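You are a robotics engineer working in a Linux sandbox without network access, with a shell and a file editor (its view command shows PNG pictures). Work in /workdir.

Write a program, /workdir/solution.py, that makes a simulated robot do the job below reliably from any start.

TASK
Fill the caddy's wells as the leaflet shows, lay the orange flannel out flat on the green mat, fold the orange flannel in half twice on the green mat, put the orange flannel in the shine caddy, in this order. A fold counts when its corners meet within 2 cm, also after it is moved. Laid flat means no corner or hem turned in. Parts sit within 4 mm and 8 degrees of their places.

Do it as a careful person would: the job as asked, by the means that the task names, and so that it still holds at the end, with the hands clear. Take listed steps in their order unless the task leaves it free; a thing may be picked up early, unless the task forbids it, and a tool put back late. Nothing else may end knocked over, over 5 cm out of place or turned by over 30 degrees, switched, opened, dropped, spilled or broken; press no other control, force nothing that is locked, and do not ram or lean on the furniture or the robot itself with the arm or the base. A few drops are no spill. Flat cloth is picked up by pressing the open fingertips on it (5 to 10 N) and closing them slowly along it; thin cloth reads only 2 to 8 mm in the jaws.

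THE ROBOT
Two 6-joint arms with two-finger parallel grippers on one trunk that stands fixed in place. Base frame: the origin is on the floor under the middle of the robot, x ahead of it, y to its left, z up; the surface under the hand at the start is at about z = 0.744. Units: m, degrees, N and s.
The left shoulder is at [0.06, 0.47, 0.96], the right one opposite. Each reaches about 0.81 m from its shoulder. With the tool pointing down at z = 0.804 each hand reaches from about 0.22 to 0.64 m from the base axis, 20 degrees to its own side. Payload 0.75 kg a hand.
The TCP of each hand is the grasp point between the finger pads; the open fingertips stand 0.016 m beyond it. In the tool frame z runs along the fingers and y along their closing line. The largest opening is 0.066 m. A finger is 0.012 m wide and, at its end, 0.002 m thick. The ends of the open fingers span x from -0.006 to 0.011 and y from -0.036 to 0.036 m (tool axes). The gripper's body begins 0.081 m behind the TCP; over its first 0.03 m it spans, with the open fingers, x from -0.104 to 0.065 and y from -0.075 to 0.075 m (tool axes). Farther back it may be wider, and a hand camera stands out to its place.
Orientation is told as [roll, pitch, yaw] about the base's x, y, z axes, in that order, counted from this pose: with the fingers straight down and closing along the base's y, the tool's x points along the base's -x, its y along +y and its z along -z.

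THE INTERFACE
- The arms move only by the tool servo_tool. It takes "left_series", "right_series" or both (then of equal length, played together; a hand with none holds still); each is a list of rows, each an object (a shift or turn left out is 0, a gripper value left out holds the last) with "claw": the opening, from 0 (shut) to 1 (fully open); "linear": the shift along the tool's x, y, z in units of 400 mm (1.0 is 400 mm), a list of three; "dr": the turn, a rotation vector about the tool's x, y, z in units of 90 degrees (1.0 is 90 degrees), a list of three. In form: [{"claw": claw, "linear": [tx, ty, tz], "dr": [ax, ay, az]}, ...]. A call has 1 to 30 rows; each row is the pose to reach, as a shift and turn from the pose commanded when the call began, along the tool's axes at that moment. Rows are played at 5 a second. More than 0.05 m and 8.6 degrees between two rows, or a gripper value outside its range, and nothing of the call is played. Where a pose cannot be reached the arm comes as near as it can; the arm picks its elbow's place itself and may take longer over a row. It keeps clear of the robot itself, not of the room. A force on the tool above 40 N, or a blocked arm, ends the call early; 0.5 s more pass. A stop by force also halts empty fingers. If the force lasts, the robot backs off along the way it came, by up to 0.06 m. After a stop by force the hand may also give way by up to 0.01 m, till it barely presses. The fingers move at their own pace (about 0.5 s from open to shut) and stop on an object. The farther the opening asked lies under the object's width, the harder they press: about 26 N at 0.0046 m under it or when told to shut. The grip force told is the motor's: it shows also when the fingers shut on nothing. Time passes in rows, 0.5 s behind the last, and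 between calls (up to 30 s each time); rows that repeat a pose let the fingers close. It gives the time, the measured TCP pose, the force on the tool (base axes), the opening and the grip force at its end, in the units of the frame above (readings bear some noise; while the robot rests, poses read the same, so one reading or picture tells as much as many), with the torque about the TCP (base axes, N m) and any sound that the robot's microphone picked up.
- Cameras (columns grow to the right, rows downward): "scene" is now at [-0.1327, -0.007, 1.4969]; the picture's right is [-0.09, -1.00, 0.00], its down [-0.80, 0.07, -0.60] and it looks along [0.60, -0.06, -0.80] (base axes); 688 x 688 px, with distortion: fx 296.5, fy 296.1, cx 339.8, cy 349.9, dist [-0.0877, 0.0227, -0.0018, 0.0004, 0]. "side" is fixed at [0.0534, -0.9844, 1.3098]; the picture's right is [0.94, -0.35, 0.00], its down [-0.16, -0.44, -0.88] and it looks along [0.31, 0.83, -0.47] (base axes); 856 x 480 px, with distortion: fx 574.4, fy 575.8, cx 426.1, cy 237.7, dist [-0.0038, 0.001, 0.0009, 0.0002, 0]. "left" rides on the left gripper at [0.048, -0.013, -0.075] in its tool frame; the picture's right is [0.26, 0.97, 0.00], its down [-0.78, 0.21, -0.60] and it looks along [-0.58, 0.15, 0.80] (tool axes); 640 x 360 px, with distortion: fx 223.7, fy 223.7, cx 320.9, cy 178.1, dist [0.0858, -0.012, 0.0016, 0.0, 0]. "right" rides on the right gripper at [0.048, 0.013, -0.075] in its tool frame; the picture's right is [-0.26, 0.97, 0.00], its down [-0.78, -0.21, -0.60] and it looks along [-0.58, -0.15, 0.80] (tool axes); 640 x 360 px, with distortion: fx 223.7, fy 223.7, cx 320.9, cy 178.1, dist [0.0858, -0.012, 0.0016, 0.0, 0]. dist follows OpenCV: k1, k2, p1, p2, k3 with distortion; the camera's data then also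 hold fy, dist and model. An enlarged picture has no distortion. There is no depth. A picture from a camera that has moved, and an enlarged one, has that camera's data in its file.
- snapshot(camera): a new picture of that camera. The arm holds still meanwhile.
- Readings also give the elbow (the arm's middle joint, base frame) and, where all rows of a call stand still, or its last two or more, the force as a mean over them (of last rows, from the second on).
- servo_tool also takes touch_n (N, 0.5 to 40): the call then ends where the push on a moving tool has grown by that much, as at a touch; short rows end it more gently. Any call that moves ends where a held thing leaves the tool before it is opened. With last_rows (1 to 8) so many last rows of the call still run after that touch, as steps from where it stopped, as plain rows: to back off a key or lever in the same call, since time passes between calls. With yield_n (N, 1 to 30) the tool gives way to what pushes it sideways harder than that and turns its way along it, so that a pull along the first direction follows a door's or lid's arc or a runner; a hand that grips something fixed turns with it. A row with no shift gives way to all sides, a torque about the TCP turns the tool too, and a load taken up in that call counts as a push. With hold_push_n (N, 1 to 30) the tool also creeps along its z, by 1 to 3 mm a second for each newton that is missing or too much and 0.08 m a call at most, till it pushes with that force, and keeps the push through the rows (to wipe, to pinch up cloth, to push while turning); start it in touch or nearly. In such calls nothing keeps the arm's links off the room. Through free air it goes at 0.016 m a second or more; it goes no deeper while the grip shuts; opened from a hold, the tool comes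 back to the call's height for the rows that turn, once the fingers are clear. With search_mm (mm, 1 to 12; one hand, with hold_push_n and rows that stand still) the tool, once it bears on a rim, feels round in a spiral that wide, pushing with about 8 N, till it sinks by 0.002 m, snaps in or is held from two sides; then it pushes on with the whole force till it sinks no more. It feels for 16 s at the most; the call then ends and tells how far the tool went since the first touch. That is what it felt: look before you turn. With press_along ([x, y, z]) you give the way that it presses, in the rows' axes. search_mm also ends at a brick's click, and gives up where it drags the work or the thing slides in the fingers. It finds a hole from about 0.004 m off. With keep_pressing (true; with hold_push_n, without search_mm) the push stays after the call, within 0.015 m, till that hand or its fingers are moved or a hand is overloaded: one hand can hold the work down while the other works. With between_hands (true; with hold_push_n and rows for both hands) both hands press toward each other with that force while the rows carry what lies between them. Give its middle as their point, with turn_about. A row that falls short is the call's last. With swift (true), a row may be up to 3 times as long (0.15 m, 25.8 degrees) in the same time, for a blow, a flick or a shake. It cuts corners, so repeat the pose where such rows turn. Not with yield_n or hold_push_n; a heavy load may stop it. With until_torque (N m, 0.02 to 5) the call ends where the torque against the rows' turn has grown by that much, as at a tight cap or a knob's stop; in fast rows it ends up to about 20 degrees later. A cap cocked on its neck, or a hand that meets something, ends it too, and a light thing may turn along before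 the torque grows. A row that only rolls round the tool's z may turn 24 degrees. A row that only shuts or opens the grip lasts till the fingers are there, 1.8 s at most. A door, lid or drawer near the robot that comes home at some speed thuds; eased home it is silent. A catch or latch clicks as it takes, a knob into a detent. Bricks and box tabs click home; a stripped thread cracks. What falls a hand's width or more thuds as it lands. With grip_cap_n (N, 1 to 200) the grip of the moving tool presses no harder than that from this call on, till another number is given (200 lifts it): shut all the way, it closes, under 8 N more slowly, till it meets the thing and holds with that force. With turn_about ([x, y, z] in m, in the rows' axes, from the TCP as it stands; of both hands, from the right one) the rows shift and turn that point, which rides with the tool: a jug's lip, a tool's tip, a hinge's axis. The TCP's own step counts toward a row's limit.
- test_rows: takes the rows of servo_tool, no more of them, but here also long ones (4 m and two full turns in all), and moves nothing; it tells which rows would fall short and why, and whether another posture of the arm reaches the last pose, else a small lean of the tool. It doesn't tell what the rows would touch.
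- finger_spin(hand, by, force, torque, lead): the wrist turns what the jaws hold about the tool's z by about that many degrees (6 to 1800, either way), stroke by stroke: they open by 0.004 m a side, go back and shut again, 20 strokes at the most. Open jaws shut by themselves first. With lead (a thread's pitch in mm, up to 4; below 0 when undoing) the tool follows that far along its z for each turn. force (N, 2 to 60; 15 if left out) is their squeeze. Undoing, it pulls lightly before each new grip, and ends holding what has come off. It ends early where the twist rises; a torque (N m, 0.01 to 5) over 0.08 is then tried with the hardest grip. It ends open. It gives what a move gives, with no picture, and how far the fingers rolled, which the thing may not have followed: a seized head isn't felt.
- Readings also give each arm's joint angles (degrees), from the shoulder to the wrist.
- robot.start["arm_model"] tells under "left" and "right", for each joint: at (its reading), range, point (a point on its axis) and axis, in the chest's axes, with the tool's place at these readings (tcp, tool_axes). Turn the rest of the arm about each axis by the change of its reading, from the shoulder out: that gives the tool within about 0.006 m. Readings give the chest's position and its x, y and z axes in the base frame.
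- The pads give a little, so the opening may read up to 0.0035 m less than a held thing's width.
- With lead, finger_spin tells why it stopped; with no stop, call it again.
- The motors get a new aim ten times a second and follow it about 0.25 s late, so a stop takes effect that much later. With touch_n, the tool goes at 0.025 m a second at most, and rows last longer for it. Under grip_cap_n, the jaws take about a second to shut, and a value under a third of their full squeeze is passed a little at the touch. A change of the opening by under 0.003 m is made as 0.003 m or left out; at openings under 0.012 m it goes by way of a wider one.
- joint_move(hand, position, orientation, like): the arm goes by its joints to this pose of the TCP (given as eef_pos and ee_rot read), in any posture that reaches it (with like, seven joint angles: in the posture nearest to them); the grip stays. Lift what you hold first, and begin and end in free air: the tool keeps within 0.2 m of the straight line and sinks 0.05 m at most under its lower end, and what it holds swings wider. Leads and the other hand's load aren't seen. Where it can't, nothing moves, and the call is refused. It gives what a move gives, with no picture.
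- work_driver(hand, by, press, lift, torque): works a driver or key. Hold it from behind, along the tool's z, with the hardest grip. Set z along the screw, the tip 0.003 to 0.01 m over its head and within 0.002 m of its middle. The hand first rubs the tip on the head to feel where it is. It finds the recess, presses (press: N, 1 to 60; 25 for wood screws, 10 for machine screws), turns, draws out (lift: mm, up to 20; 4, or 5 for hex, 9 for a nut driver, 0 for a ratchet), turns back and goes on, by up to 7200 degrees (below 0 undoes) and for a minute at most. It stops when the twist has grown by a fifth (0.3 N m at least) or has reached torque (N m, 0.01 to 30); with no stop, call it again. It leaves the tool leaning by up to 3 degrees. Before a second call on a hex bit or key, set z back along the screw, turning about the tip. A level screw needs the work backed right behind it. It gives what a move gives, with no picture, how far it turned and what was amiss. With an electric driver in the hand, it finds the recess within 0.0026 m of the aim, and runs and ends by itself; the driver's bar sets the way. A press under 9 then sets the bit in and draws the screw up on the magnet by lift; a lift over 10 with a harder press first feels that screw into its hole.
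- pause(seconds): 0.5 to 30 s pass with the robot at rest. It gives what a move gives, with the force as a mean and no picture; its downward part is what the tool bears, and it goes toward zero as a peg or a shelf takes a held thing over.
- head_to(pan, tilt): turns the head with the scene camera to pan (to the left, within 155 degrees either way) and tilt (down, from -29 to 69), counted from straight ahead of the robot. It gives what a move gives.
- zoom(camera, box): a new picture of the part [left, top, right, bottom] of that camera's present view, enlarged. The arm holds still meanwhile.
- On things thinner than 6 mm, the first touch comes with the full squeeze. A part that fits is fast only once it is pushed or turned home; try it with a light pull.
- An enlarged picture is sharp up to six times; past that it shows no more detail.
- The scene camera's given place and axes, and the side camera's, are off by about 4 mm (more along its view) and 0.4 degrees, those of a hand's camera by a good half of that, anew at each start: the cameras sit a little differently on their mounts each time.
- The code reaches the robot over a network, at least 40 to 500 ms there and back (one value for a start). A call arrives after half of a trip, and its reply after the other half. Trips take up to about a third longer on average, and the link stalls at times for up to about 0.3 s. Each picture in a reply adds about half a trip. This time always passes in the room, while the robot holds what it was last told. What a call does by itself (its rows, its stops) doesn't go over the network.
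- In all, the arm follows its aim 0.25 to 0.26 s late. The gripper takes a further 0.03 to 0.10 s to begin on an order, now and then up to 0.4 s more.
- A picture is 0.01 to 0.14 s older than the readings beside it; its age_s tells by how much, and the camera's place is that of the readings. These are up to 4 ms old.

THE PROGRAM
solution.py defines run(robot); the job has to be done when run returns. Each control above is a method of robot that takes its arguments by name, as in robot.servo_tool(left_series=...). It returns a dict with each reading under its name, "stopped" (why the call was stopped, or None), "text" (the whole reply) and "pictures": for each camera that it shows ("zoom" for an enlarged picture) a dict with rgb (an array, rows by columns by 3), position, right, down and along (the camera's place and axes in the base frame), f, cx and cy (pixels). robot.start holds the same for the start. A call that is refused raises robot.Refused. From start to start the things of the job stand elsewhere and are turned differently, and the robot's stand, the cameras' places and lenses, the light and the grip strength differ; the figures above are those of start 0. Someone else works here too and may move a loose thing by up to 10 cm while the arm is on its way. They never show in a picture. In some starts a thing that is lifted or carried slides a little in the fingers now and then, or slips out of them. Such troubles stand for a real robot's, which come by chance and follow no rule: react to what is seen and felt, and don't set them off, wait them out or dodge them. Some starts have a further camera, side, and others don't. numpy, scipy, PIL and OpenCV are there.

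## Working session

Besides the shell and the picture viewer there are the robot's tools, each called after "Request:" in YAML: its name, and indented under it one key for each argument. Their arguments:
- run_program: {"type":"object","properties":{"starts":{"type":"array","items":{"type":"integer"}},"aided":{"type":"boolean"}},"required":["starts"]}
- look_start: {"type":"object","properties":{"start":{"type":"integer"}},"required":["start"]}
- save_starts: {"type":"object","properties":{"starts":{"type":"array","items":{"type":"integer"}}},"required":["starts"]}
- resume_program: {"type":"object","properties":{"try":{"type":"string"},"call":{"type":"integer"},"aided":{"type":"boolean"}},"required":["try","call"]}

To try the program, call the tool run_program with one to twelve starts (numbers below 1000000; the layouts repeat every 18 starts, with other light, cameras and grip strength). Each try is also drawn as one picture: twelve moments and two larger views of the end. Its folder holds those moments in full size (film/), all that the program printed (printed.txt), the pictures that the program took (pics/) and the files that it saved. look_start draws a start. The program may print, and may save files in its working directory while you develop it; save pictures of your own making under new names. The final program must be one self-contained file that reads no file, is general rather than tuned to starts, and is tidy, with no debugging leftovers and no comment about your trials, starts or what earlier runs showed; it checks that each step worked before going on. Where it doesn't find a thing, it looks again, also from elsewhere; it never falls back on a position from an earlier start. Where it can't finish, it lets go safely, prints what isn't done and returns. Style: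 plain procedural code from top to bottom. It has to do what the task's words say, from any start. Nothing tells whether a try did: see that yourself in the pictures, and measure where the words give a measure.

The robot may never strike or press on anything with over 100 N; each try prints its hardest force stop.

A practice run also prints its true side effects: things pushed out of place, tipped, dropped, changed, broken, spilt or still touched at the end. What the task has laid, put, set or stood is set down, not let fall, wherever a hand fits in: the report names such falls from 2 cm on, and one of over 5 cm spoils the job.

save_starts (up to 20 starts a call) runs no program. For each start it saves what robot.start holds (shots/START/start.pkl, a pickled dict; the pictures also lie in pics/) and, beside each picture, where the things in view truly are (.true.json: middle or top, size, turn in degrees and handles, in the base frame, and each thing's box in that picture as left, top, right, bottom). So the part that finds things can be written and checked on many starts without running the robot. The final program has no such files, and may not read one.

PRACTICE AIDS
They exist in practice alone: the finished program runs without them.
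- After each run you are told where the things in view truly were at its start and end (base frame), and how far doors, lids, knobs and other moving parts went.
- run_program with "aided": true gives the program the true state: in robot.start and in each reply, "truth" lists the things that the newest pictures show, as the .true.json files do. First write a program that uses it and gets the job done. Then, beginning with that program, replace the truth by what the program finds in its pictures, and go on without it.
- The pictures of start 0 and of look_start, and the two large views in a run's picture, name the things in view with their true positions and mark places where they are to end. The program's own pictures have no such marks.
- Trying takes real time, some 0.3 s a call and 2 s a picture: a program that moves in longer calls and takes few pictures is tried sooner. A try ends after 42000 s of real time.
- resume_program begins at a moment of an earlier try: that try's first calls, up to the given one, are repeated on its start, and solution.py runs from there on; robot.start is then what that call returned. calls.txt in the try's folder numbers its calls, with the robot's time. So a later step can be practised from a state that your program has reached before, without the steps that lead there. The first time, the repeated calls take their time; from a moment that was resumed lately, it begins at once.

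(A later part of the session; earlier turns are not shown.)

```bash
cd /workdir && cat dev/60_fold.py && cat dev/e53.py
```

```text
# ---------------------------------------------------------------- folding

# The way of the hands over the fold: reach beyond it and height, as shares of the cloth's length from there to the jaws.
FOLD_PATH = np.array([(-0.69, 0.55), (-0.32, 0.81), (0.05, 0.85), (0.42, 0.67), (0.69, 0.39), (0.88, 0.2), (1.0, 0.13)])


def top_corner(flannel, number, height):
    """Where a corner of the top layer belongs, at a height over the mat, as its stripes tell; and the ways along its hems."""
    before, corner, after = (flannel["box"][(number + k) % 4] for k in (-1, 0, 1))
    ways = level(after - corner), level(before - corner)
    depths = np.r_[stripe_depths(flannel, corner + 0.115 * ways[1], corner + 0.025 * ways[1], 1),
                   stripe_depths(flannel, corner + 0.025 * ways[0], corner + 0.115 * ways[0], 1)]
    point = corner + (depths - FIRST_STRIPE + 0.003) @ ways
    point = point + height * (state["lens"]["position"] - point) / (state["lens"]["position"] - point)[2]
    log("TOP", number, np.round(1000 * depths), point)
    return point, ways


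def fold_marks(flannel, spots):
    """The points of the middle stripe over which the hands, holding the near hem at spots, pass to the far hem's ends."""
    near, far = flannel["box"][1:3], flannel["box"][::3]
    left, right = near + 0.28 * (far - near)
    depths = stripe_depths(flannel, left, right, 2)
    middle, across, _ = line_of(*np.linspace(left, right, 5)[1::2] + depths[:, None] * np.cross(UP, level(right - left)))
    ends = np.array([spots[hand][0] for hand in HANDS]) + (far - near).mean(0)
    return middle + np.outer((ends - middle) @ heading(across), heading(across))


def far_hem(flannel, yaw):
    """The frame at the middle of the far hem, and its length."""
    right, left, _ = near_hem(flannel, yaw + math.pi)
    middle, across, length = line_of(left, right)
    return np.r_[middle[:2], across - math.pi / 2], length


def draw_taut(flannel, hold):
    """Pulls the flannel toward the robot by the held hem. Gives the frame of its far hem before and after."""
    before, length = far_hem(flannel, flannel["frame"][2])
    yaw, room = state["mat"][2], MAT_HALF - length / 2
    start = np.r_[line_of(held_point("left"), held_point("right"))[0][:2], yaw]
    end = np.r_[min(0.275, state["mat"][0] - 0.087), np.clip(before[1], state["mat"][1] - room, state["mat"][1] + room), yaw]
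    carry_hem(end, [(0.0, 0.022)], hold, 0.01)
    settle(HANDS, 0.002, 1)
    guess = np.r_[from_frame(end, [FLANNEL - HEM, 0.0, 0.0])[:2], yaw]
    region = corners_of(guess, (0.06, length / 2 + 0.04), CLOTH_Z)
    drawn = map_flannel(scene_zoom(corners_of(guess, (0.1, length / 2 + 0.04), CLOTH_Z)), region.min(0) - [0.06, 0, 0], region.max(0))
    VIEWS[-1][1]["tag"] = "look taut"; cloth("taut")
    after, shown = (guess, 0.0) if drawn is None else far_hem(drawn, yaw)
    log("TAUT before", before, "after", after, "guess", guess, "length %.0f %.0f" % (1000 * length, 1000 * shown))
    if abs(shown - length) > 0.012:  # the hands hide a corner
        after[1] = (before[1] + guess[1]) / 2
    return before, after


def fold(flannel, gaps, pitch):
    """Both hands pinch the near hem, these gaps from its ends, carry it onto the far one and sweep the gathered flap over.

    Each goes as far beyond the middle stripe as it truly holds the cloth before it."""
    spots = near_spots(flannel, gaps)
    poses, hold = hem_grips(spots, pitch), (line_of(spots["left"][0], spots["right"][0])[2], pitch)
    if poses is None:
        raise Trouble("the flannel's hem is out of reach")
    if pinch_hem(poses, spots):
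        before, after = draw_taut(flannel, hold)
        marks = from_frame(after, to_frame(before, fold_marks(flannel, spots)))
        way = np.cross(level(marks[0] - marks[1]), UP)
        lengths = np.clip([(mark - tips_of(hand)) @ way + 0.002 for hand, mark in zip(HANDS, marks)], 0.08, 0.125)
        middle, across, _ = line_of(*marks + lengths[:, None] * way)
        line = np.r_[(middle - lengths.mean() * heading(across - math.pi / 2))[:2], across - math.pi / 2]
        log("FOLD LINE", line, "lengths", np.round(1000 * lengths))
        carry_hem(line, lengths.mean() * FOLD_PATH[:3], hold, 0.015)
        peek(HANDS, "top")
        carry_hem(line, lengths.mean() * FOLD_PATH[3:], hold, 0.015)
        settle(HANDS, 0.0015, 2)
        peek(HANDS, "laid")
        sweep_hem(line, lengths.mean(), FLANNEL / 2 + 0.022, hold, 0.007)


def first_fold(flannel):
    fold(flannel, (0.012, 0.012), FACE_TO_FACE)


def second_fold(flannel):
    fold(flannel, (0.018, 0.014), BACK_TO_BACK)


def is_doubled(flannel):
    """Whether the flannel lies folded once. The upper layer's stripe shows where its hem lies."""
    depths = stripe_depths(flannel, *flannel["box"][1:3])
    log("DOUBLED", depths)
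    return (flannel["gaps"].max() < 0.025 and np.abs(flannel["sides"][::2] - FLANNEL - 0.005).max() < 0.018
            and np.abs(flannel["sides"][1::2] - FLANNEL / 2 - 0.01).max() < 0.02
            and np.abs(depths - FLANNEL / 2 + FIRST_STRIPE).max() < 0.018)


def on_mat(point, half):
    """The place nearest to a point where a cloth, this long and wide from its middle, lies on the mat."""
    room = MAT_HALF - np.r_[half, 0.0]
    return from_frame(state["mat"], np.clip(to_frame(state["mat"], point), 0.012 - room, room - 0.003))[:2]


def turn_strip(flannel):
    """Presses both hands on the doubled flannel and turns it, so that its closed edge lies on the right."""
    end = np.r_[on_mat([0.425, 0.0, 0.0], (FLANNEL / 2, FLANNEL / 4)), state["mat"][2] + math.pi / 2 + 0.06]
    path = [side_by_side({hand: (from_frame(frame, [-0.01, 0.1 * SIDE[hand], MAT_Z + 0.004]), frame[2],
                                 8 * outward(hand, np.r_[frame[:2], 0.0])) for hand in HANDS})
            for frame in np.linspace(flannel["frame"], end, 9)]
    approach(path[0])
    go(path[0], 0.03 * UP, step=0.02, jaws=0.0)
    press(path[0], 4.0)
    follow({hand: [poses[hand] for poses in path[1:]] for hand in HANDS}, step=0.008)
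    rise(HANDS, 0.06 * UP)


def iron(flannel, number, height, hems):
    """Strokes a corner of the top layer out across one or both of its hems."""
    corner, ways = top_corner(flannel, number, height)
    for hem in hems:
        stroke(corner + 0.016 * ways[hem] + 0.002 * ways[1 - hem], -ways[1 - hem])


def is_quartered(flannel):
    return flannel["gaps"].max() < 0.018 and np.abs(flannel["sides"] - FLANNEL / 2 - 0.005).max() < 0.02


def turn_packet(flannel):
    """Presses both fingertips on the twice folded flannel, draws it near and turns its open corner toward the robot."""
    start, end = flannel["box"].mean(0), np.r_[on_mat([0.38, -0.08, 0.0], (0.095, 0.095)), CLOTH_Z]
    facing = bearing(outward("right", start)) - 0.25
    path = [pressing("right", start + math.sin(angle) * (end - start), facing + angle) for angle in np.linspace(0, math.pi / 2, 9)]
    if None in path:
        raise Trouble("the folded flannel is out of reach")
    approach({"right": path[0]})
    go({"right": path[0]}, 0.03 * UP, step=0.02, jaws=FULL_OPENING)
    press({"right": path[0]}, 4.0)
    follow({"right": path[1:]}, step=0.008)
    rise(["right"], 0.06 * UP)


def closed_corner(flannel):
    """The number of the corner where both folds meet. It lies far right, and to the right once it has been drawn."""
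    return np.argmax(flannel["box"] @ heading(-1.17))


def press_corners(flannel):
    """Pats down the place where the four corners of the twice folded flannel meet, and looks at it again."""
    corner = flannel["box"][closed_corner(flannel) - 2]
    pat(corner + 0.018 * level(flannel["box"].mean(0) - corner))
    park(HANDS)
    return seen("look patted")[0]

def after(tag):
    release()
    return seen("look " + tag)[0]

def folds(f):
    PEEK.update(["laid", "top"])
    for _ in range(3):
        first_fold(f)
        f = after("first_fold")
        if f["area"] < 0.8 * FLANNEL ** 2: break
    is_doubled(f)
    turn_strip(f)
    f = after("drawn fold")
    for _ in range(3):
        second_fold(f)
        f = after("second_fold")
        if f["area"] < 0.42 * FLANNEL ** 2: break
    turn_packet(f)
    f = after("turned fold")
    iron(f, 1, 0.007, [1])
    f = after("ironed fold")
    c, ways = top_corner(f, 1, 0.007)
    crimp(c + 0.02 * ways[1] + 0.025 * ways[0], ways[0])
    f = after("crimped fold")
    log("PAIRS", pairs(cloth("end")))

@guarded
def run(robot):
    if "SAVED" in globals():
        restore(robot)
    else:
        prepare(robot)
        fill_wells()
        park(HANDS)
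    STYLE["rounds"] = 10
    folds(lay_flat())
```

```bash
cd /workdir && cat dev/45_hems.py && wc -l dev/[1-9][0-9]_*.py
```

```text
# ---------------------------------------------------------------- holding the flannel by a hem

HEM = 0.03  # how much of a hem is gathered into the jaws
HEM_WIDTH = 0.04
SIDE_GAP = 0.018  # how far from its ends both hands pinch a hem
HANGING = 0.24  # how far the flannel hangs down from them
FACE_TO_FACE, BACK_TO_BACK = 14, -18  # the pitch of the hands. Back to back, they come much nearer to each other
# Reach and rise of the hands as the free hem meets the mat. It has to brush the mat first, or it tucks under.
BRUSH = ((-0.087, 0.042), (-0.087, 0.022), (-0.04, 0.009), (0.008, -0.004), (0.053, -0.036), (0.097, -0.077), (0.14, -0.108),
         (0.18, -0.132))


def line_of(left, right):
    """The middle, bearing and length of the line from a point on the right to one on the left."""
    return (left + right) / 2, bearing(left - right), np.linalg.norm((left - right)[:2])


def hem_spot(hem, index):
    """A point of a hem, and the way into the flannel from there."""
    near = hem[max(index - 14, 0):index + 15]
    return near.mean(0), np.cross(UP, level(near[-1] - near[0]))


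def hem_grip(hand, spot, toward, pitch):
    """A pose with the open jaws astride a hem at a spot, or None. The fingers lean along the hem toward a point.

    With a pitch below zero, the hand has its back to that point, and is rolled to stand on two layers."""
    point, inward = spot
    inside, along = point + (HEM - HEM_WIDTH / 2) * inward, np.cross(inward, UP)
    if np.all(np.abs(to_frame(state["caddy"], inside)[:2]) < CADDY_HALF + 0.025):
        return None
    facing = bearing(along if (along @ (toward - point) > 0) == (pitch >= 0) else -along)
    return pressing(hand, inside, facing, pitch, 3.5 * (pitch < 0) * inward)


def hem_grips(spots, least=FACE_TO_FACE):
    """Poses of both hands at two spots of a hem, or None if they have no room there."""
    for pitch in least + np.sign(least) * np.array([0, 8, 16]):
        poses = {hand: hem_grip(hand, spots[hand], spots[other(hand)][0], pitch) for hand in HANDS}
        if None in poses.values():
            break
        if apart(poses):
            return poses
    return None


def pinch_hem(poses, spots):
    """Gathers a hem against the fingers that stand on the cloth. False, with the hands clear, if one stays empty."""
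    approach({hand: shifted(pose, -0.06 * at_height(pose[1][:, 2], 0.0)) for hand, pose in poses.items()})
    if pinch(poses, {hand: (HEM_WIDTH / 2 + 0.001) * spots[hand][1] for hand in poses}, HEM_WIDTH):
        log("HEM", ["%.4f" % thickness(hand) for hand in poses])
        return True
    let_go(poses)
    return False


def hem_hold(place, reach, height, hold):
    """Poses of the hands at a height over the mat and so far beyond a place. The hold is their span and their pitch."""
    middle, across, (span, pitch) = from_frame(place, [reach, 0.0, MAT_Z + height]), place[2] + math.pi / 2, hold
    return side_by_side({hand: (middle + SIDE[hand] * span / 2 * heading(across), place[2] - SIDE[hand] * np.sign(pitch) * math.pi / 2,
                                -SIDE[hand] * abs(pitch) * heading(across)) for hand in HANDS})


def carry_hem(place, stages, hold, step):
    """Takes the hem in both hands through stages, each a reach beyond a place and a height."""
    path = [hem_hold(place, reach, height, hold) for reach, height in stages]
    follow({hand: [poses[hand] for poses in path] for hand in HANDS}, step=step)


def brush_stages(place, length):
    """The stages that land a hem, this far below the hands, at a place. They keep clear of the robot's stand."""
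    reaches, rises = np.transpose(BRUSH)
    lacking = np.maximum(PLATFORM_X + 0.025 - place[0] - reaches[:3], 0)
    return np.c_[reaches + np.r_[lacking, lacking[2] * np.array([0.6, 0.4, 0.2, 0.0, 0.0])], length + rises]


def lift_by_hem(poses, spots, hold, place):
    """Both hands pinch a hem, peel the flannel off and carry it to a place. False if they missed."""
    if not pinch_hem(poses, spots):
        return False
    middle, across, _ = line_of(held_point("left"), held_point("right"))
    peeled = np.r_[(middle + 0.04 * (spots["left"][1] + spots["right"][1]))[:2], across - math.pi / 2]
    reach, height = brush_stages(place, HANGING)[0]
    way = np.r_[from_frame(place, [reach, 0.0, 0.0])[:2] - peeled[:2], wrapped(place[2] - peeled[2])]
    path = [hem_hold(peeled, 0.0, 0.18, hold)] + [hem_hold(peeled + share * way, 0.0, height, hold) for share in np.linspace(0, 1, 5)]
    follow({hand: [poses[hand] for poses in path] for hand in HANDS}, step=0.025)
    return holding(HANDS)


def land_hem(place, hold, lowerings):
    """Lands the free hem of the hanging flannel at a place, and again from other heights till it lies spread there.

    Gives the frame at the middle of that hem, or None if it isn't spread, and the frame that the hands went along."""
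    region = corners_of(np.r_[from_frame(place, [0.03, 0, 0])[:2], place[2]], (0.1, FLANNEL / 2 + 0.05), CLOTH_Z)
    track, free, miss = place, None, np.zeros(3)
    for count, (lower, change) in enumerate(zip(lowerings, np.diff(lowerings, prepend=0.0))):
        track = np.r_[from_frame(track, [change, 0.0, 0.0] - miss)[:2], place[2]]
        stages = brush_stages(track, HANGING - lower)
        if count:
            carry_hem(track, [(0.09, stages[0, 1])], hold, 0.03)
        carry_hem(track, stages[:2], hold, 0.025)
        peek(HANDS, "hang")
        carry_hem(track, stages[2:], hold, 0.06)
        flannel = map_flannel(scene_zoom(region), region.min(0), region.max(0))
        VIEWS[-1][1]["tag"] = "look free"; cloth("free")
        if flannel is None or not holding(HANDS):
            return None, track
        left, right, flaw = near_hem(flannel, place[2])
        log("FREE", np.ravel([to_frame(place, c)[:2] for c in (left, right)]), "flaw %.3f" % flaw)
        middle, across, _ = line_of(left, right)
        free = np.r_[middle[:2], across - math.pi / 2] if flaw < SPREAD else None
        miss = to_frame(place, middle) * (flaw < SPREAD, flaw < 2 * SPREAD, 0.0)
        if free is not None and miss[0] > -0.017 and abs(miss[1]) < 0.012:
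            break
    return free, track


def leaflet_room(start):
    """How far the hands may reach beyond a frame, short of the leaflet."""
    return MAT_HALF - 0.012 - to_frame(state["mat"], np.r_[start[:2], 0.0])[0]


def sweep_hem(start, reach, end, hold, height):
    """Lets the hem go, so far beyond a frame, and sweeps its gathered flap over with the nearer fingers."""
    set_jaws({hand: 0.022 for hand in HANDS}, 3)
    end = min(end, leaflet_room(start))
    carry_hem(start, [((reach + end) / 2, 0.015), (end, height)], hold, 0.008)
    peek(HANDS, "swept")
    go(goals(HANDS), 0.045 * UP, step=0.02)


def lay_out(start, hold):
    """Lays the rest of the flannel down beyond its landed hem."""
    reach = min(FLANNEL - HEM, leaflet_room(start))
    carry_hem(start, [(reach - 0.02, 0.06), (reach, 0.018)], hold, 0.02)
    sweep_hem(start, reach, reach + 0.048, hold, 0.01)


def near_spots(flannel, gaps):
    """The spots for both hands near the ends of the near hem, so that its corners can't curl."""
    left, right, _ = near_hem(flannel, flannel["frame"][2])
    along, dents = level(right - left), dent_depths(flannel, left, right)
    ends = [end + SIDE[hand] * gap * along + np.median(dent) * np.cross(UP, along)
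            for hand, end, gap, dent in zip(HANDS, (left, right), gaps, (dents[3:15], dents[-15:-3]))]
    return {hand: (end, np.cross(UP, level(ends[1] - ends[0]))) for hand, end in zip(HANDS, ends)}
   459 dev/10_core.py
   368 dev/20_survey.py
   135 dev/25_hands.py
   502 dev/30_parts.py
   192 dev/35_flannel.py
   165 dev/40_cloth.py
   147 dev/45_hems.py
   151 dev/50_flatten.py
   152 dev/60_fold.py
    35 dev/70_stow.py
    35 dev/80_job.py
  2341 total
```

View /workdir/pics/m.png

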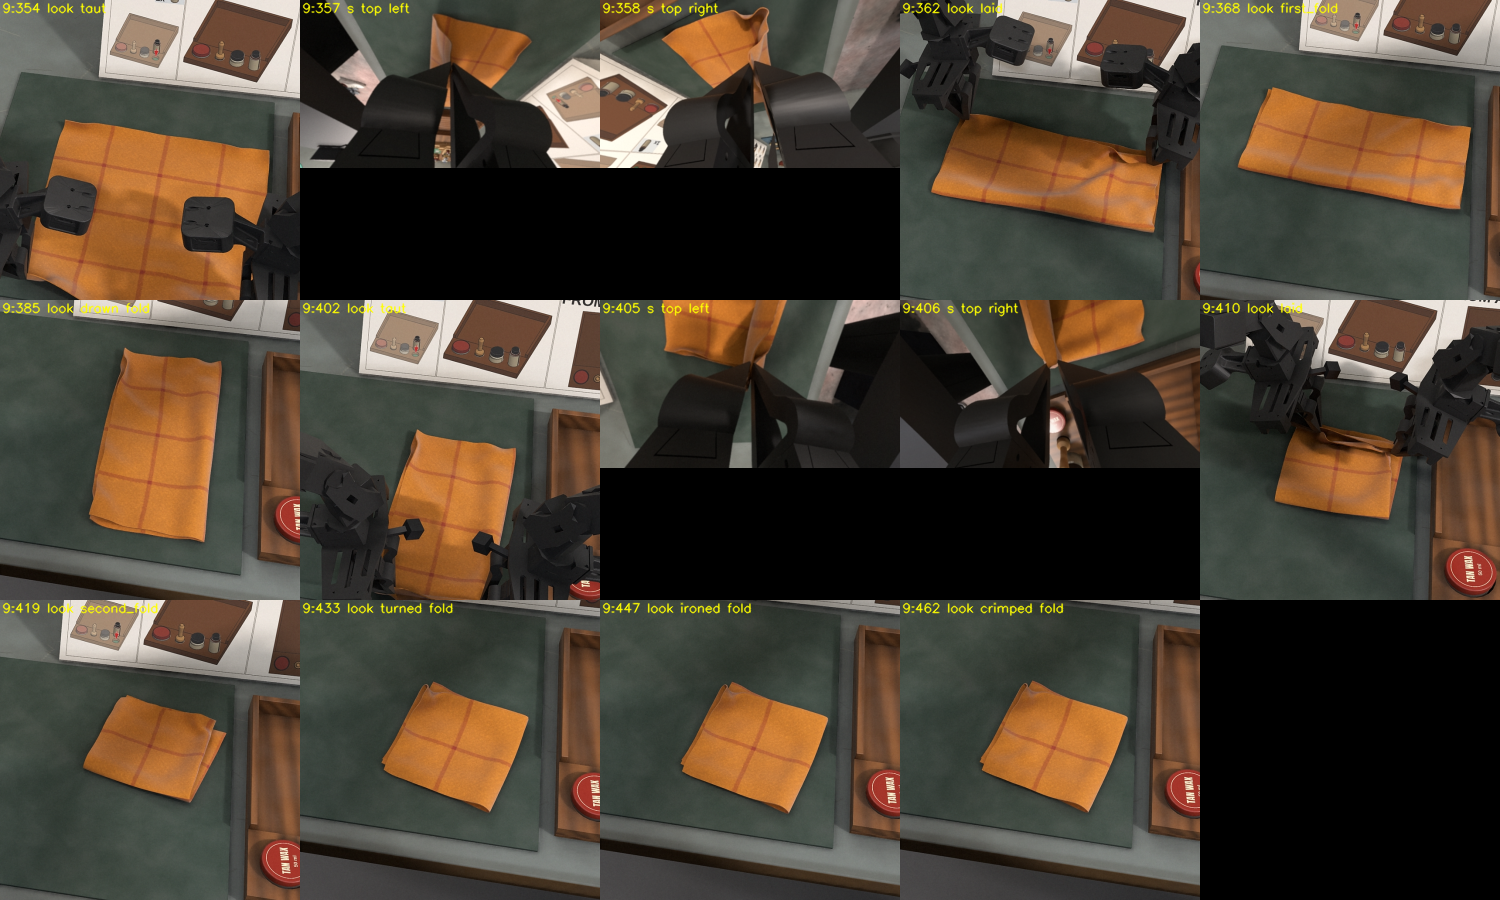

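```bash
cd /workdir && cat dev/35_flannel.py dev/40_cloth.py
```

```text
# ---------------------------------------------------------------- seeing the flannel

FLANNEL = 0.27  # the length of its sides
FIRST_STRIPE = 0.064  # how far from each hem a red stripe runs
SPREAD = 0.016  # a hem that shows less amiss than this has nothing turned in
CLOTH_Z = 0.745
CELL = 0.001


def tints_at(view, points):
    """The warmth, redness and glow seen at points. The flannel's warmth is over 1 where it faces the camera, less on folds."""
    colours = sample(log_colours(view, 0.6), project(view, points))
    red, green, blue = np.moveaxis(np.where(colours > 0, colours - state["bench"], 0), -1, 0)
    redness = red - green - 0.39 * (red - blue)
    red = np.where(colours[..., 0] > math.log(256), np.maximum(red, green + 0.7 * (green - blue)), red)  # overexposed
    return red - blue, redness, 1.8 * red - blue


def stripes_in(warmth, redness, mask):
    """How much redder than the rest of the flannel each place is, without the sheen of its slopes."""
    return redness - np.median(redness[mask]) - 0.25 * np.maximum(np.median(warmth[mask]) - warmth, 0)


def map_flannel(view, low, high, cell=CELL):
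    """Maps of the flannel from above, or None."""
    grid = level_grid(low, high, cell, CLOTH_Z)
    warmth, redness, glow = tints_at(view, grid)
    over_caddy = np.all(np.abs(to_frame(state["caddy"], grid)[..., :2] - [0.008, -0.008]) < CADDY_HALF + 0.012 + cell, -1)
    cores = patches(opened(glow > 1.0, 3), 0.0004 / cell ** 2)
    near = cv2.distanceTransform(np.uint8(~np.any(cores, 0)), cv2.DIST_L2, 3) * cell < 0.012 if cores else False
    found = patches(near & np.where(over_caddy, glow > 1.0, warmth > 0.4), 0.008 / cell ** 2)
    if not found:
        return None
    mask = max(found, key=lambda patch: np.maximum(glow[patch] - 1.1, 0).sum())
    return {"grid": grid, "warmth": warmth, "stripes": stripes_in(warmth, redness, mask), "mask": filled(mask)}


def outline_of(flannel):
    """The outline as evenly spaced points, anticlockwise from above."""
    rows = max(cv2.findContours(flannel["mask"].astype(np.uint8), cv2.RETR_EXTERNAL, cv2.CHAIN_APPROX_NONE)[0], key=len)
    points = gaussian_filter1d(flannel["grid"][rows[:, 0, 1], rows[:, 0, 0]], 0.8, axis=0, mode="wrap")
    if cv2.contourArea(points[:, :2].astype(np.float32), True) < 0:
        points = points[::-1]
    points = np.r_[points, points[:1]]
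    run = np.r_[0, np.cumsum(np.linalg.norm(np.diff(points, axis=0), axis=1))]
    return np.stack([np.interp(np.arange(0, run[-1], CELL), run, points[:, k]) for k in range(3)], -1)


def mapped(flannel, name, points):
    """Values of one of the flannel's maps at points."""
    cells = (np.asarray(points) - flannel["grid"][0, 0])[..., 1::-1] / CELL
    return sample(flannel[name].astype(np.float32), cells)


def stripe_depths(flannel, start, end, parts=3):
    """How far to the left of a line a stripe runs along it, in so many parts of its length."""
    depths = np.arange(0.011, 0.102, CELL)
    lines = start + np.linspace(0.04, 0.96, 60)[:, None, None] * (end - start) + depths[:, None] * np.cross(UP, unit(end - start))
    redness = gaussian_filter1d(mapped(flannel, "stripes", lines), 1.0, axis=1)
    contrast = np.clip(redness[:, 7:-7] - np.maximum(redness[:, :-14], redness[:, 14:]), -0.02, 0.15)
    return depths[7:-7][contrast.reshape(parts, 60 // parts, -1).mean(1).argmax(1)]


def dent_depths(flannel, start, end):
    """How far to the left of a line the flannel begins, at a hundred places along it."""
    depths = np.arange(-0.02, 0.08, CELL)
    lines = np.linspace(start, end, 100)[:, None] + depths[:, None] * np.cross(UP, unit(end - start))
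    return depths[((mapped(flannel, "mask", lines) > 0.5) | (depths == depths[-1])).argmax(1)]


def courses(outline, blur):
    """The bearing of the outline at each of its points, smoothed over so many of them."""
    tangents = gaussian_filter1d(outline, blur, axis=0, order=1, mode="wrap")
    return np.arctan2(tangents[:, 1], tangents[:, 0])


def stripe_contrast(flannel, starts, bearings, reaches):
    """How clearly a stripe runs along each ray from starts, up to 1."""
    ways = np.stack([np.cos(bearings), np.sin(bearings), 0 * bearings], -1)[..., None, None, :]
    points = starts[..., None, None, :] + reaches[:, None, None] * ways + np.c_[[-0.007, 0.0, 0.007]] * np.cross(UP, ways)
    redness = np.where(mapped(flannel, "mask", points) > 0.99, mapped(flannel, "stripes", points), np.nan)
    return np.nan_to_num(np.clip(redness[..., 1] - redness[..., ::2].max(-1), -0.05, 0.2)).mean(-1) / 0.2


def hem_signs(flannel):
    """For each point of the outline: how clearly a stripe meets it squarely, and how much it looks like a thin edge."""
    outline, course = flannel["outline"], courses(flannel["outline"], 12)
    slants = np.radians(np.arange(-60, 61, 7.5))
    contrast = stripe_contrast(flannel, outline[:, None], course[:, None] + math.pi / 2 + slants, np.arange(0.004, 0.032, 0.002))
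    best = contrast.max(1)
    crossing = (best == maximum_filter1d(best, 31, mode="wrap")) * np.clip(3 * best - 0.5, 0, 1) * np.exp(
        -(slants[contrast.argmax(1)] / 0.6) ** 4)
    inward = np.stack([-np.sin(course), np.cos(course), 0 * course], -1)
    beside = stripe_contrast(flannel, outline[:, None] + np.c_[np.arange(0.052, 0.071, 0.002)] * inward[:, None],
                             np.repeat(course[:, None], 10, 1), np.arange(-0.012, 0.013, 0.003)).max(1)
    return crossing, np.clip(2 * beside, 0, 1), mapped(flannel, "warmth", outline + 0.003 * inward) - np.percentile(flannel["warmth"][flannel["mask"]], 60)


def find_hems(flannel):
    """Stretches of the outline, running anticlockwise, each with a score that tells how much it looks like a hem.

    Three stripes cross a hem squarely, and a fourth runs beside it."""
    outline, fine = flannel["outline"], courses(flannel["outline"], 4)
    bends = np.abs(wrapped(np.roll(fine, -10) - np.roll(fine, 10)))
    kinks = (bends > 0.85) & (bends == maximum_filter1d(bends, 15, mode="wrap"))
    crossing, beside, rim = hem_signs(flannel)
    runs = []
    for middle in {*np.flatnonzero(crossing > 0.1), *range(0, len(outline), 40)}:
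        halves, stripes = [], 0.6 * crossing[middle]
        for way in (-1, 1):
            half = (middle + way * np.arange(170)) % len(outline)
            stripe = 55 + np.argmax(crossing[half[55:100]])
            crossed = crossing[half[stripe]] * (np.abs(wrapped(fine[half[:stripe - 8]] - fine[middle])).max() < 1.2)
            first, last = (stripe + 10, stripe + 60) if crossed > 0.1 else (0, 135)
            halves.append(half[:first + np.argmax(np.r_[kinks[half[first:last]], True]) + 1])
            stripes += crossed
        run = np.r_[halves[0][:0:-1], halves[1]]
        chord = outline[run[-1]] - outline[run[0]]
        length = np.linalg.norm(chord)
        if length > 0.13:
            runs.append(((0.3 + stripes) * (1 + beside[run].mean()) * math.exp(2 * min(np.median(rim[run]), -0.1))
                         * length ** 3 / (CELL * len(run)) ** 2 * (1 - 0.25 * unit(chord)[1]), run))
    hems = []
    for score, run in sorted(runs, key=lambda run: -run[0]):
        if not any(run[len(run) // 2] in hem for _, hem in hems):
            hems.append((score, run))
    return [(score, outline[hem]) for score, hem in hems]


def near_hem(flannel, yaw):
    """The left and right corner of the edge that faces the robot, and by how much it differs from a spread hem."""
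    outline = outline_of(flannel)
    depth = outline @ heading(yaw)
    edge = outline[(depth < depth.min() + 0.06) & (np.abs(wrapped(courses(outline, 4) - yaw + math.pi / 2)) < 0.9)]
    dx, dy, x, y = cv2.fitLine(edge[:, :2].astype(np.float32) / CELL, cv2.DIST_HUBER, 0, 0.01, 0.01).ravel()
    frame = (x * CELL, y * CELL, yaw + wrapped(math.atan2(dy, dx) + math.pi / 2 - yaw, math.pi))
    local = to_frame(frame, flannel["grid"][flannel["mask"]])
    ends = np.percentile(local[local[:, 0] < 0.04, 1], (99.8, 0.2))
    left, right = from_frame(frame, [[0.0, end, CLOTH_Z] for end in ends])
    gaps = np.linalg.norm(outline - np.array([left, right])[:, None], axis=2).min(1)
    state["why"] = np.round(1000 * np.array([*gaps, np.abs(dent_depths(flannel, left, right)[6:-6]).max(), *(stripe_depths(flannel, left, right) - FIRST_STRIPE), ends[0] - ends[1]]))
    return left, right, max(*gaps, np.abs(dent_depths(flannel, left, right)[6:-6]).max(), 0.7 * abs(ends[0] - ends[1] - FLANNEL),
                            np.abs(stripe_depths(flannel, left, right) - FIRST_STRIPE).max())


def fit_box(outline):
    """The corners where the four straight sides of an outline meet: far left, near left, near right, far right."""
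    yaw = wrapped(math.radians(cv2.minAreaRect(outline[:, :2].astype(np.float32))[2]), math.pi / 2)
    local = to_frame((0, 0, yaw), outline)
    low, high = local.min(0), local.max(0)
    sides = []
    for axis, bound in ((0, high), (1, high), (0, low), (1, low)):
        share = (local[:, 1 - axis] - low[1 - axis]) / (high - low)[1 - axis]
        side = outline[(np.abs(local[:, axis] - bound[axis]) < 0.4 * (high - low)[axis]) & (np.abs(share - 0.5) < 0.36)]
        if len(side) < 10:
            return from_frame((0, 0, yaw), [[high[0], high[1], CLOTH_Z], [low[0], high[1], CLOTH_Z],
                                            [low[0], low[1], CLOTH_Z], [high[0], low[1], CLOTH_Z]])
        dx, dy, x, y = cv2.fitLine(side[:, :2].astype(np.float32) / CELL, cv2.DIST_HUBER, 0, 0.01, 0.01).ravel()
        sides.append(np.cross([x * CELL, y * CELL, 1.0], [dx, dy, 0.0]))
    meets = np.cross(sides, np.roll(sides, -1, 0))
    return np.c_[meets[:, :2] / meets[:, 2:], [CLOTH_Z] * 4]


def describe(flannel):
    flannel["outline"] = outline_of(flannel)
    flannel["middle"] = flannel["grid"][flannel["mask"]].mean(0)
    flannel["area"] = flannel["mask"].sum() * CELL ** 2
    flannel["box"] = box = fit_box(flannel["outline"])
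    flannel["sides"] = np.linalg.norm(box - np.roll(box, 1, 0), axis=1)
    flannel["gaps"] = np.linalg.norm(flannel["outline"] - box[:, None], axis=2).min(1)
    flannel["dents"] = np.array([dent_depths(flannel, box[k], box[(k + 1) % 4]) for k in range(4)])
    flannel["tucks"] = FIRST_STRIPE - np.array([stripe_depths(flannel, box[k], box[(k + 1) % 4]) for k in range(4)])
    flannel["frame"] = np.r_[box.mean(0)[:2], bearing(box[0] + box[3] - box[1] - box[2])]
    return flannel


def look_at_flannel():
    """Finds the flannel in a wide view and maps it from an enlarged one. The hands must be out of the way."""
    for attempt in range(3):
        view = scene_view()
        state["bench"] = bench_seen(view)
        rough = map_flannel(view, BENCH_LOW, BENCH_HIGH, 0.003)
        if rough is not None:
            points = rough["grid"][rough["mask"]]
            low, high = points.min(0) - 0.025, points.max(0) + 0.025
            flannel = map_flannel(scene_zoom(corners_of(np.r_[(low + high)[:2] / 2, 0], (high - low) / 2, CLOTH_Z)),
                                  low, high)
            if flannel is not None:
                return describe(flannel)
    raise Trouble("the flannel was not found")


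# ---------------------------------------------------------------- handling cloth


def pressing(hand, point, facing, pitch=0, tilt=np.zeros(3)):
    """A free pose with both fingertips on the surface at a point, pitched about as asked, or None."""
    for lean in sorted(range(-44, 45, 2), key=lambda lean: abs(lean - pitch)):
        heel = 0.0035 + 0.003 * abs(math.sin(math.radians(lean)))
        pose = leaning(hand, surface_at(point) + heel * UP, facing, heading(facing), [lean], tilt)
        if pose is not None:
            return pose
    return None


def thickness(hand):
    """What the shut jaws hold, with what their squeeze takes away."""
    return opening(hand) + 0.000022 * state["readings"][hand + "_finger_force"]


def holding(hands):
    return all(opening(hand) > 0.001 for hand in hands)


def bear_down(hands, push):
    """Has the motors press the fingertips straight down with a force, where they stand."""
    aims = {}
    for hand in hands:
        q, first = readings_for(hand, *state["goal"][hand]), state["aim"][hand]
        state["push"][hand], state["going"][hand] = push, np.array([0.0, push > 0, 0.0, 0.0, 0.0, 0.0])
        aims[hand] = [blend(hand, first, motor_aim(hand, q, state["going"][hand]), share, False) for share in (0.25, 0.5, 0.75, 1.0)]
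    play(aims)


def slide_jaws(shifts, width):
    """Brings the pressing jaws slowly to a width, while each hand moves by its shift. Near their end they shut at once."""
    first, starts, push = max(opening(hand) for hand in shifts), goals(shifts), max(state["push"].values())
    for _ in range(4):
        now = max(opening(hand) for hand in shifts)
        widths = np.linspace(now, width, math.ceil(abs(width - now) / 0.0045 + 1e-6) + 1)[1:]
        widths = np.repeat(np.r_[widths[:-1][widths[:-1] > 0.012], width], 2)
        shares = (np.convolve(np.r_[now, widths], [0.5, 0.5], "valid") - first) / (width - first)
        if not follow({hand: [shifted(starts[hand], shift * share) for share in shares] for hand, shift in shifts.items()},
                      widths=widths)["stopped"]:
            break
        for hand, shift in shifts.items():
            state["goal"][hand] = shifted(starts[hand], shift * (opening(hand) - first) / (width - first))
        bear_down(shifts, push)
    set_jaws({hand: width for hand in shifts})


def rise(hands, shift):
    """Lifts the hands off the surface that they pressed on."""
    bear_down(hands, 0.0)
    go(goals(hands), shift, step=0.012)


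def press(poses, push):
    """Sets the fingertips down exactly, from just above, and presses."""
    go(poses, 0.004 * UP, step=0.007)
    settle(poses, 0.0008, 3)
    go(poses, step=0.004)
    bear_down(poses, push)


def pinch(poses, shifts, width, push=8.0, lift=0.02 * UP):
    """From above their poses, presses the open fingertips on the cloth, closes them along it and lifts a little.

    Each hand moves by its shift as the jaws gather the cloth. One that stays empty tries again, more firmly."""
    empty = poses
    for more in (0.0, 3.0):
        go(empty, 0.025 * UP, step=0.02, jaws=width)
        press(empty, push + more)
        peek(empty, "push")
        slide_jaws({hand: shifts[hand] for hand in empty}, 0.0)
        peek(empty, "shut")
        rise(empty, lift)
        peek(empty, "up")
        empty = {hand: pose for hand, pose in empty.items() if thickness(hand) < 0.0017}
        if not empty:
            return True
    return False


def let_go(hands):
    """Opens the jaws over the cloth and lifts them clear of it."""
    set_jaws({hand: 0.04 for hand in hands}, 4)
    go(goals(hands), 0.06 * UP, step=0.02)


def pat(point):
    """Presses the cloth down at a point with the shut fingertips of the nearer hand."""
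    hand = nearer_first(point)[0]
    pose = pressing(hand, point, bearing(outward(hand, point)))
    if pose is not None:
        approach({hand: pose}, 0.1)
        go({hand: pose}, 0.04 * UP, step=0.02, jaws=0.0)
        settle([hand], 0.001, 2)
        go({hand: pose}, 0.003 * UP, step=0.006)
        bear_down([hand], 10.0)
        rise([hand], 0.08 * UP)


def stroke(end, way, push=6.0):
    """One finger holds the cloth down while the other strokes it along a way to an end. False if no hand reaches it."""
    for pitch, hand in itertools.product((0, 14, 28), nearer_first(end)):
        facing = bearing(way) + math.copysign(math.pi / 2, np.cross(way, outward(hand, end))[2])
        last = pressing(hand, end - FULL_OPENING / 2 * way, facing, pitch, 2.5 * way)
        first = last and shifted(last, -0.028 * way)
        if first and is_free(hand, *first):
            log("STROKE", hand, end, "%.0f" % math.degrees(facing), pitch)
            park([other(hand)])
            approach({hand: first})
            go({hand: first}, 0.03 * UP, step=0.02, jaws=FULL_OPENING - 0.056)
            press({hand: first}, push)
            go({hand: last}, 0.001 * UP, step=0.003, jaws=FULL_OPENING)
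            peek([hand], "swept")
            rise([hand], 0.06 * UP)
            return True
    return False


def crimp(point, way):
    """Raises a low ridge at a point and opens it again, so that a hem that stood up beside it lies down."""
    for pitch, hand in itertools.product((0, 14, 28), nearer_first(point)):
        facing = bearing(way) + math.copysign(math.pi / 2, np.cross(way, outward(hand, point))[2])
        pose = pressing(hand, point, facing, pitch)
        if pose is not None:
            approach({hand: pose})
            go({hand: pose}, 0.03 * UP, step=0.02, jaws=0.038)
            press({hand: pose}, 8.0)
            set_jaws({hand: 0.022}, 6)
            set_jaws({hand: 0.044}, 8)
            rise([hand], 0.06 * UP)
            return


def smooth_corner(flannel):
    """Strokes outward over the corner that lacks most."""
    corner, gap = flannel["box"][flannel["gaps"].argmax()], flannel["gaps"].max()
    way = level(corner - flannel["middle"])
    return stroke(corner - max(0.003, 2 * gap - 0.045) * way, way)


def drag(starts, ends):
    """Presses the shut fingertips of both hands on the cloth at two points and slides it. False if they can't reach."""
    for hands, facing in itertools.product((HANDS, HANDS[::-1]), np.radians([70, 55, 40, 25, 10])):
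        first, last = ({hand: pressing(hand, point, -SIDE[hand] * facing, 10) for hand, point in zip(hands, points)}
                       for points in (starts, ends))
        if None not in [*first.values(), *last.values()] and apart(first) and apart(last):
            approach(first)
            go(first, 0.02 * UP, step=0.02, jaws=0.0)
            press(first, 5.0)
            go(last, step=0.008)
            rise(HANDS, 0.06 * UP)
            return True
    return False


def slide_flannel(flannel, place):
    """Draws the open flannel to a place by the two corners that lead. False if the hands can't do that."""
    corners = corners_of((0.0, 0.0, 0.0), (0.105, 0.105), CLOTH_Z)
    lead = corners[np.argsort(corners @ to_frame(flannel["frame"], np.r_[place[:2], 0.0]))[2:]]
    lead = lead[np.argsort(-lead[:, 1])]
    return drag(from_frame(flannel["frame"], lead), from_frame(place, lead))
```

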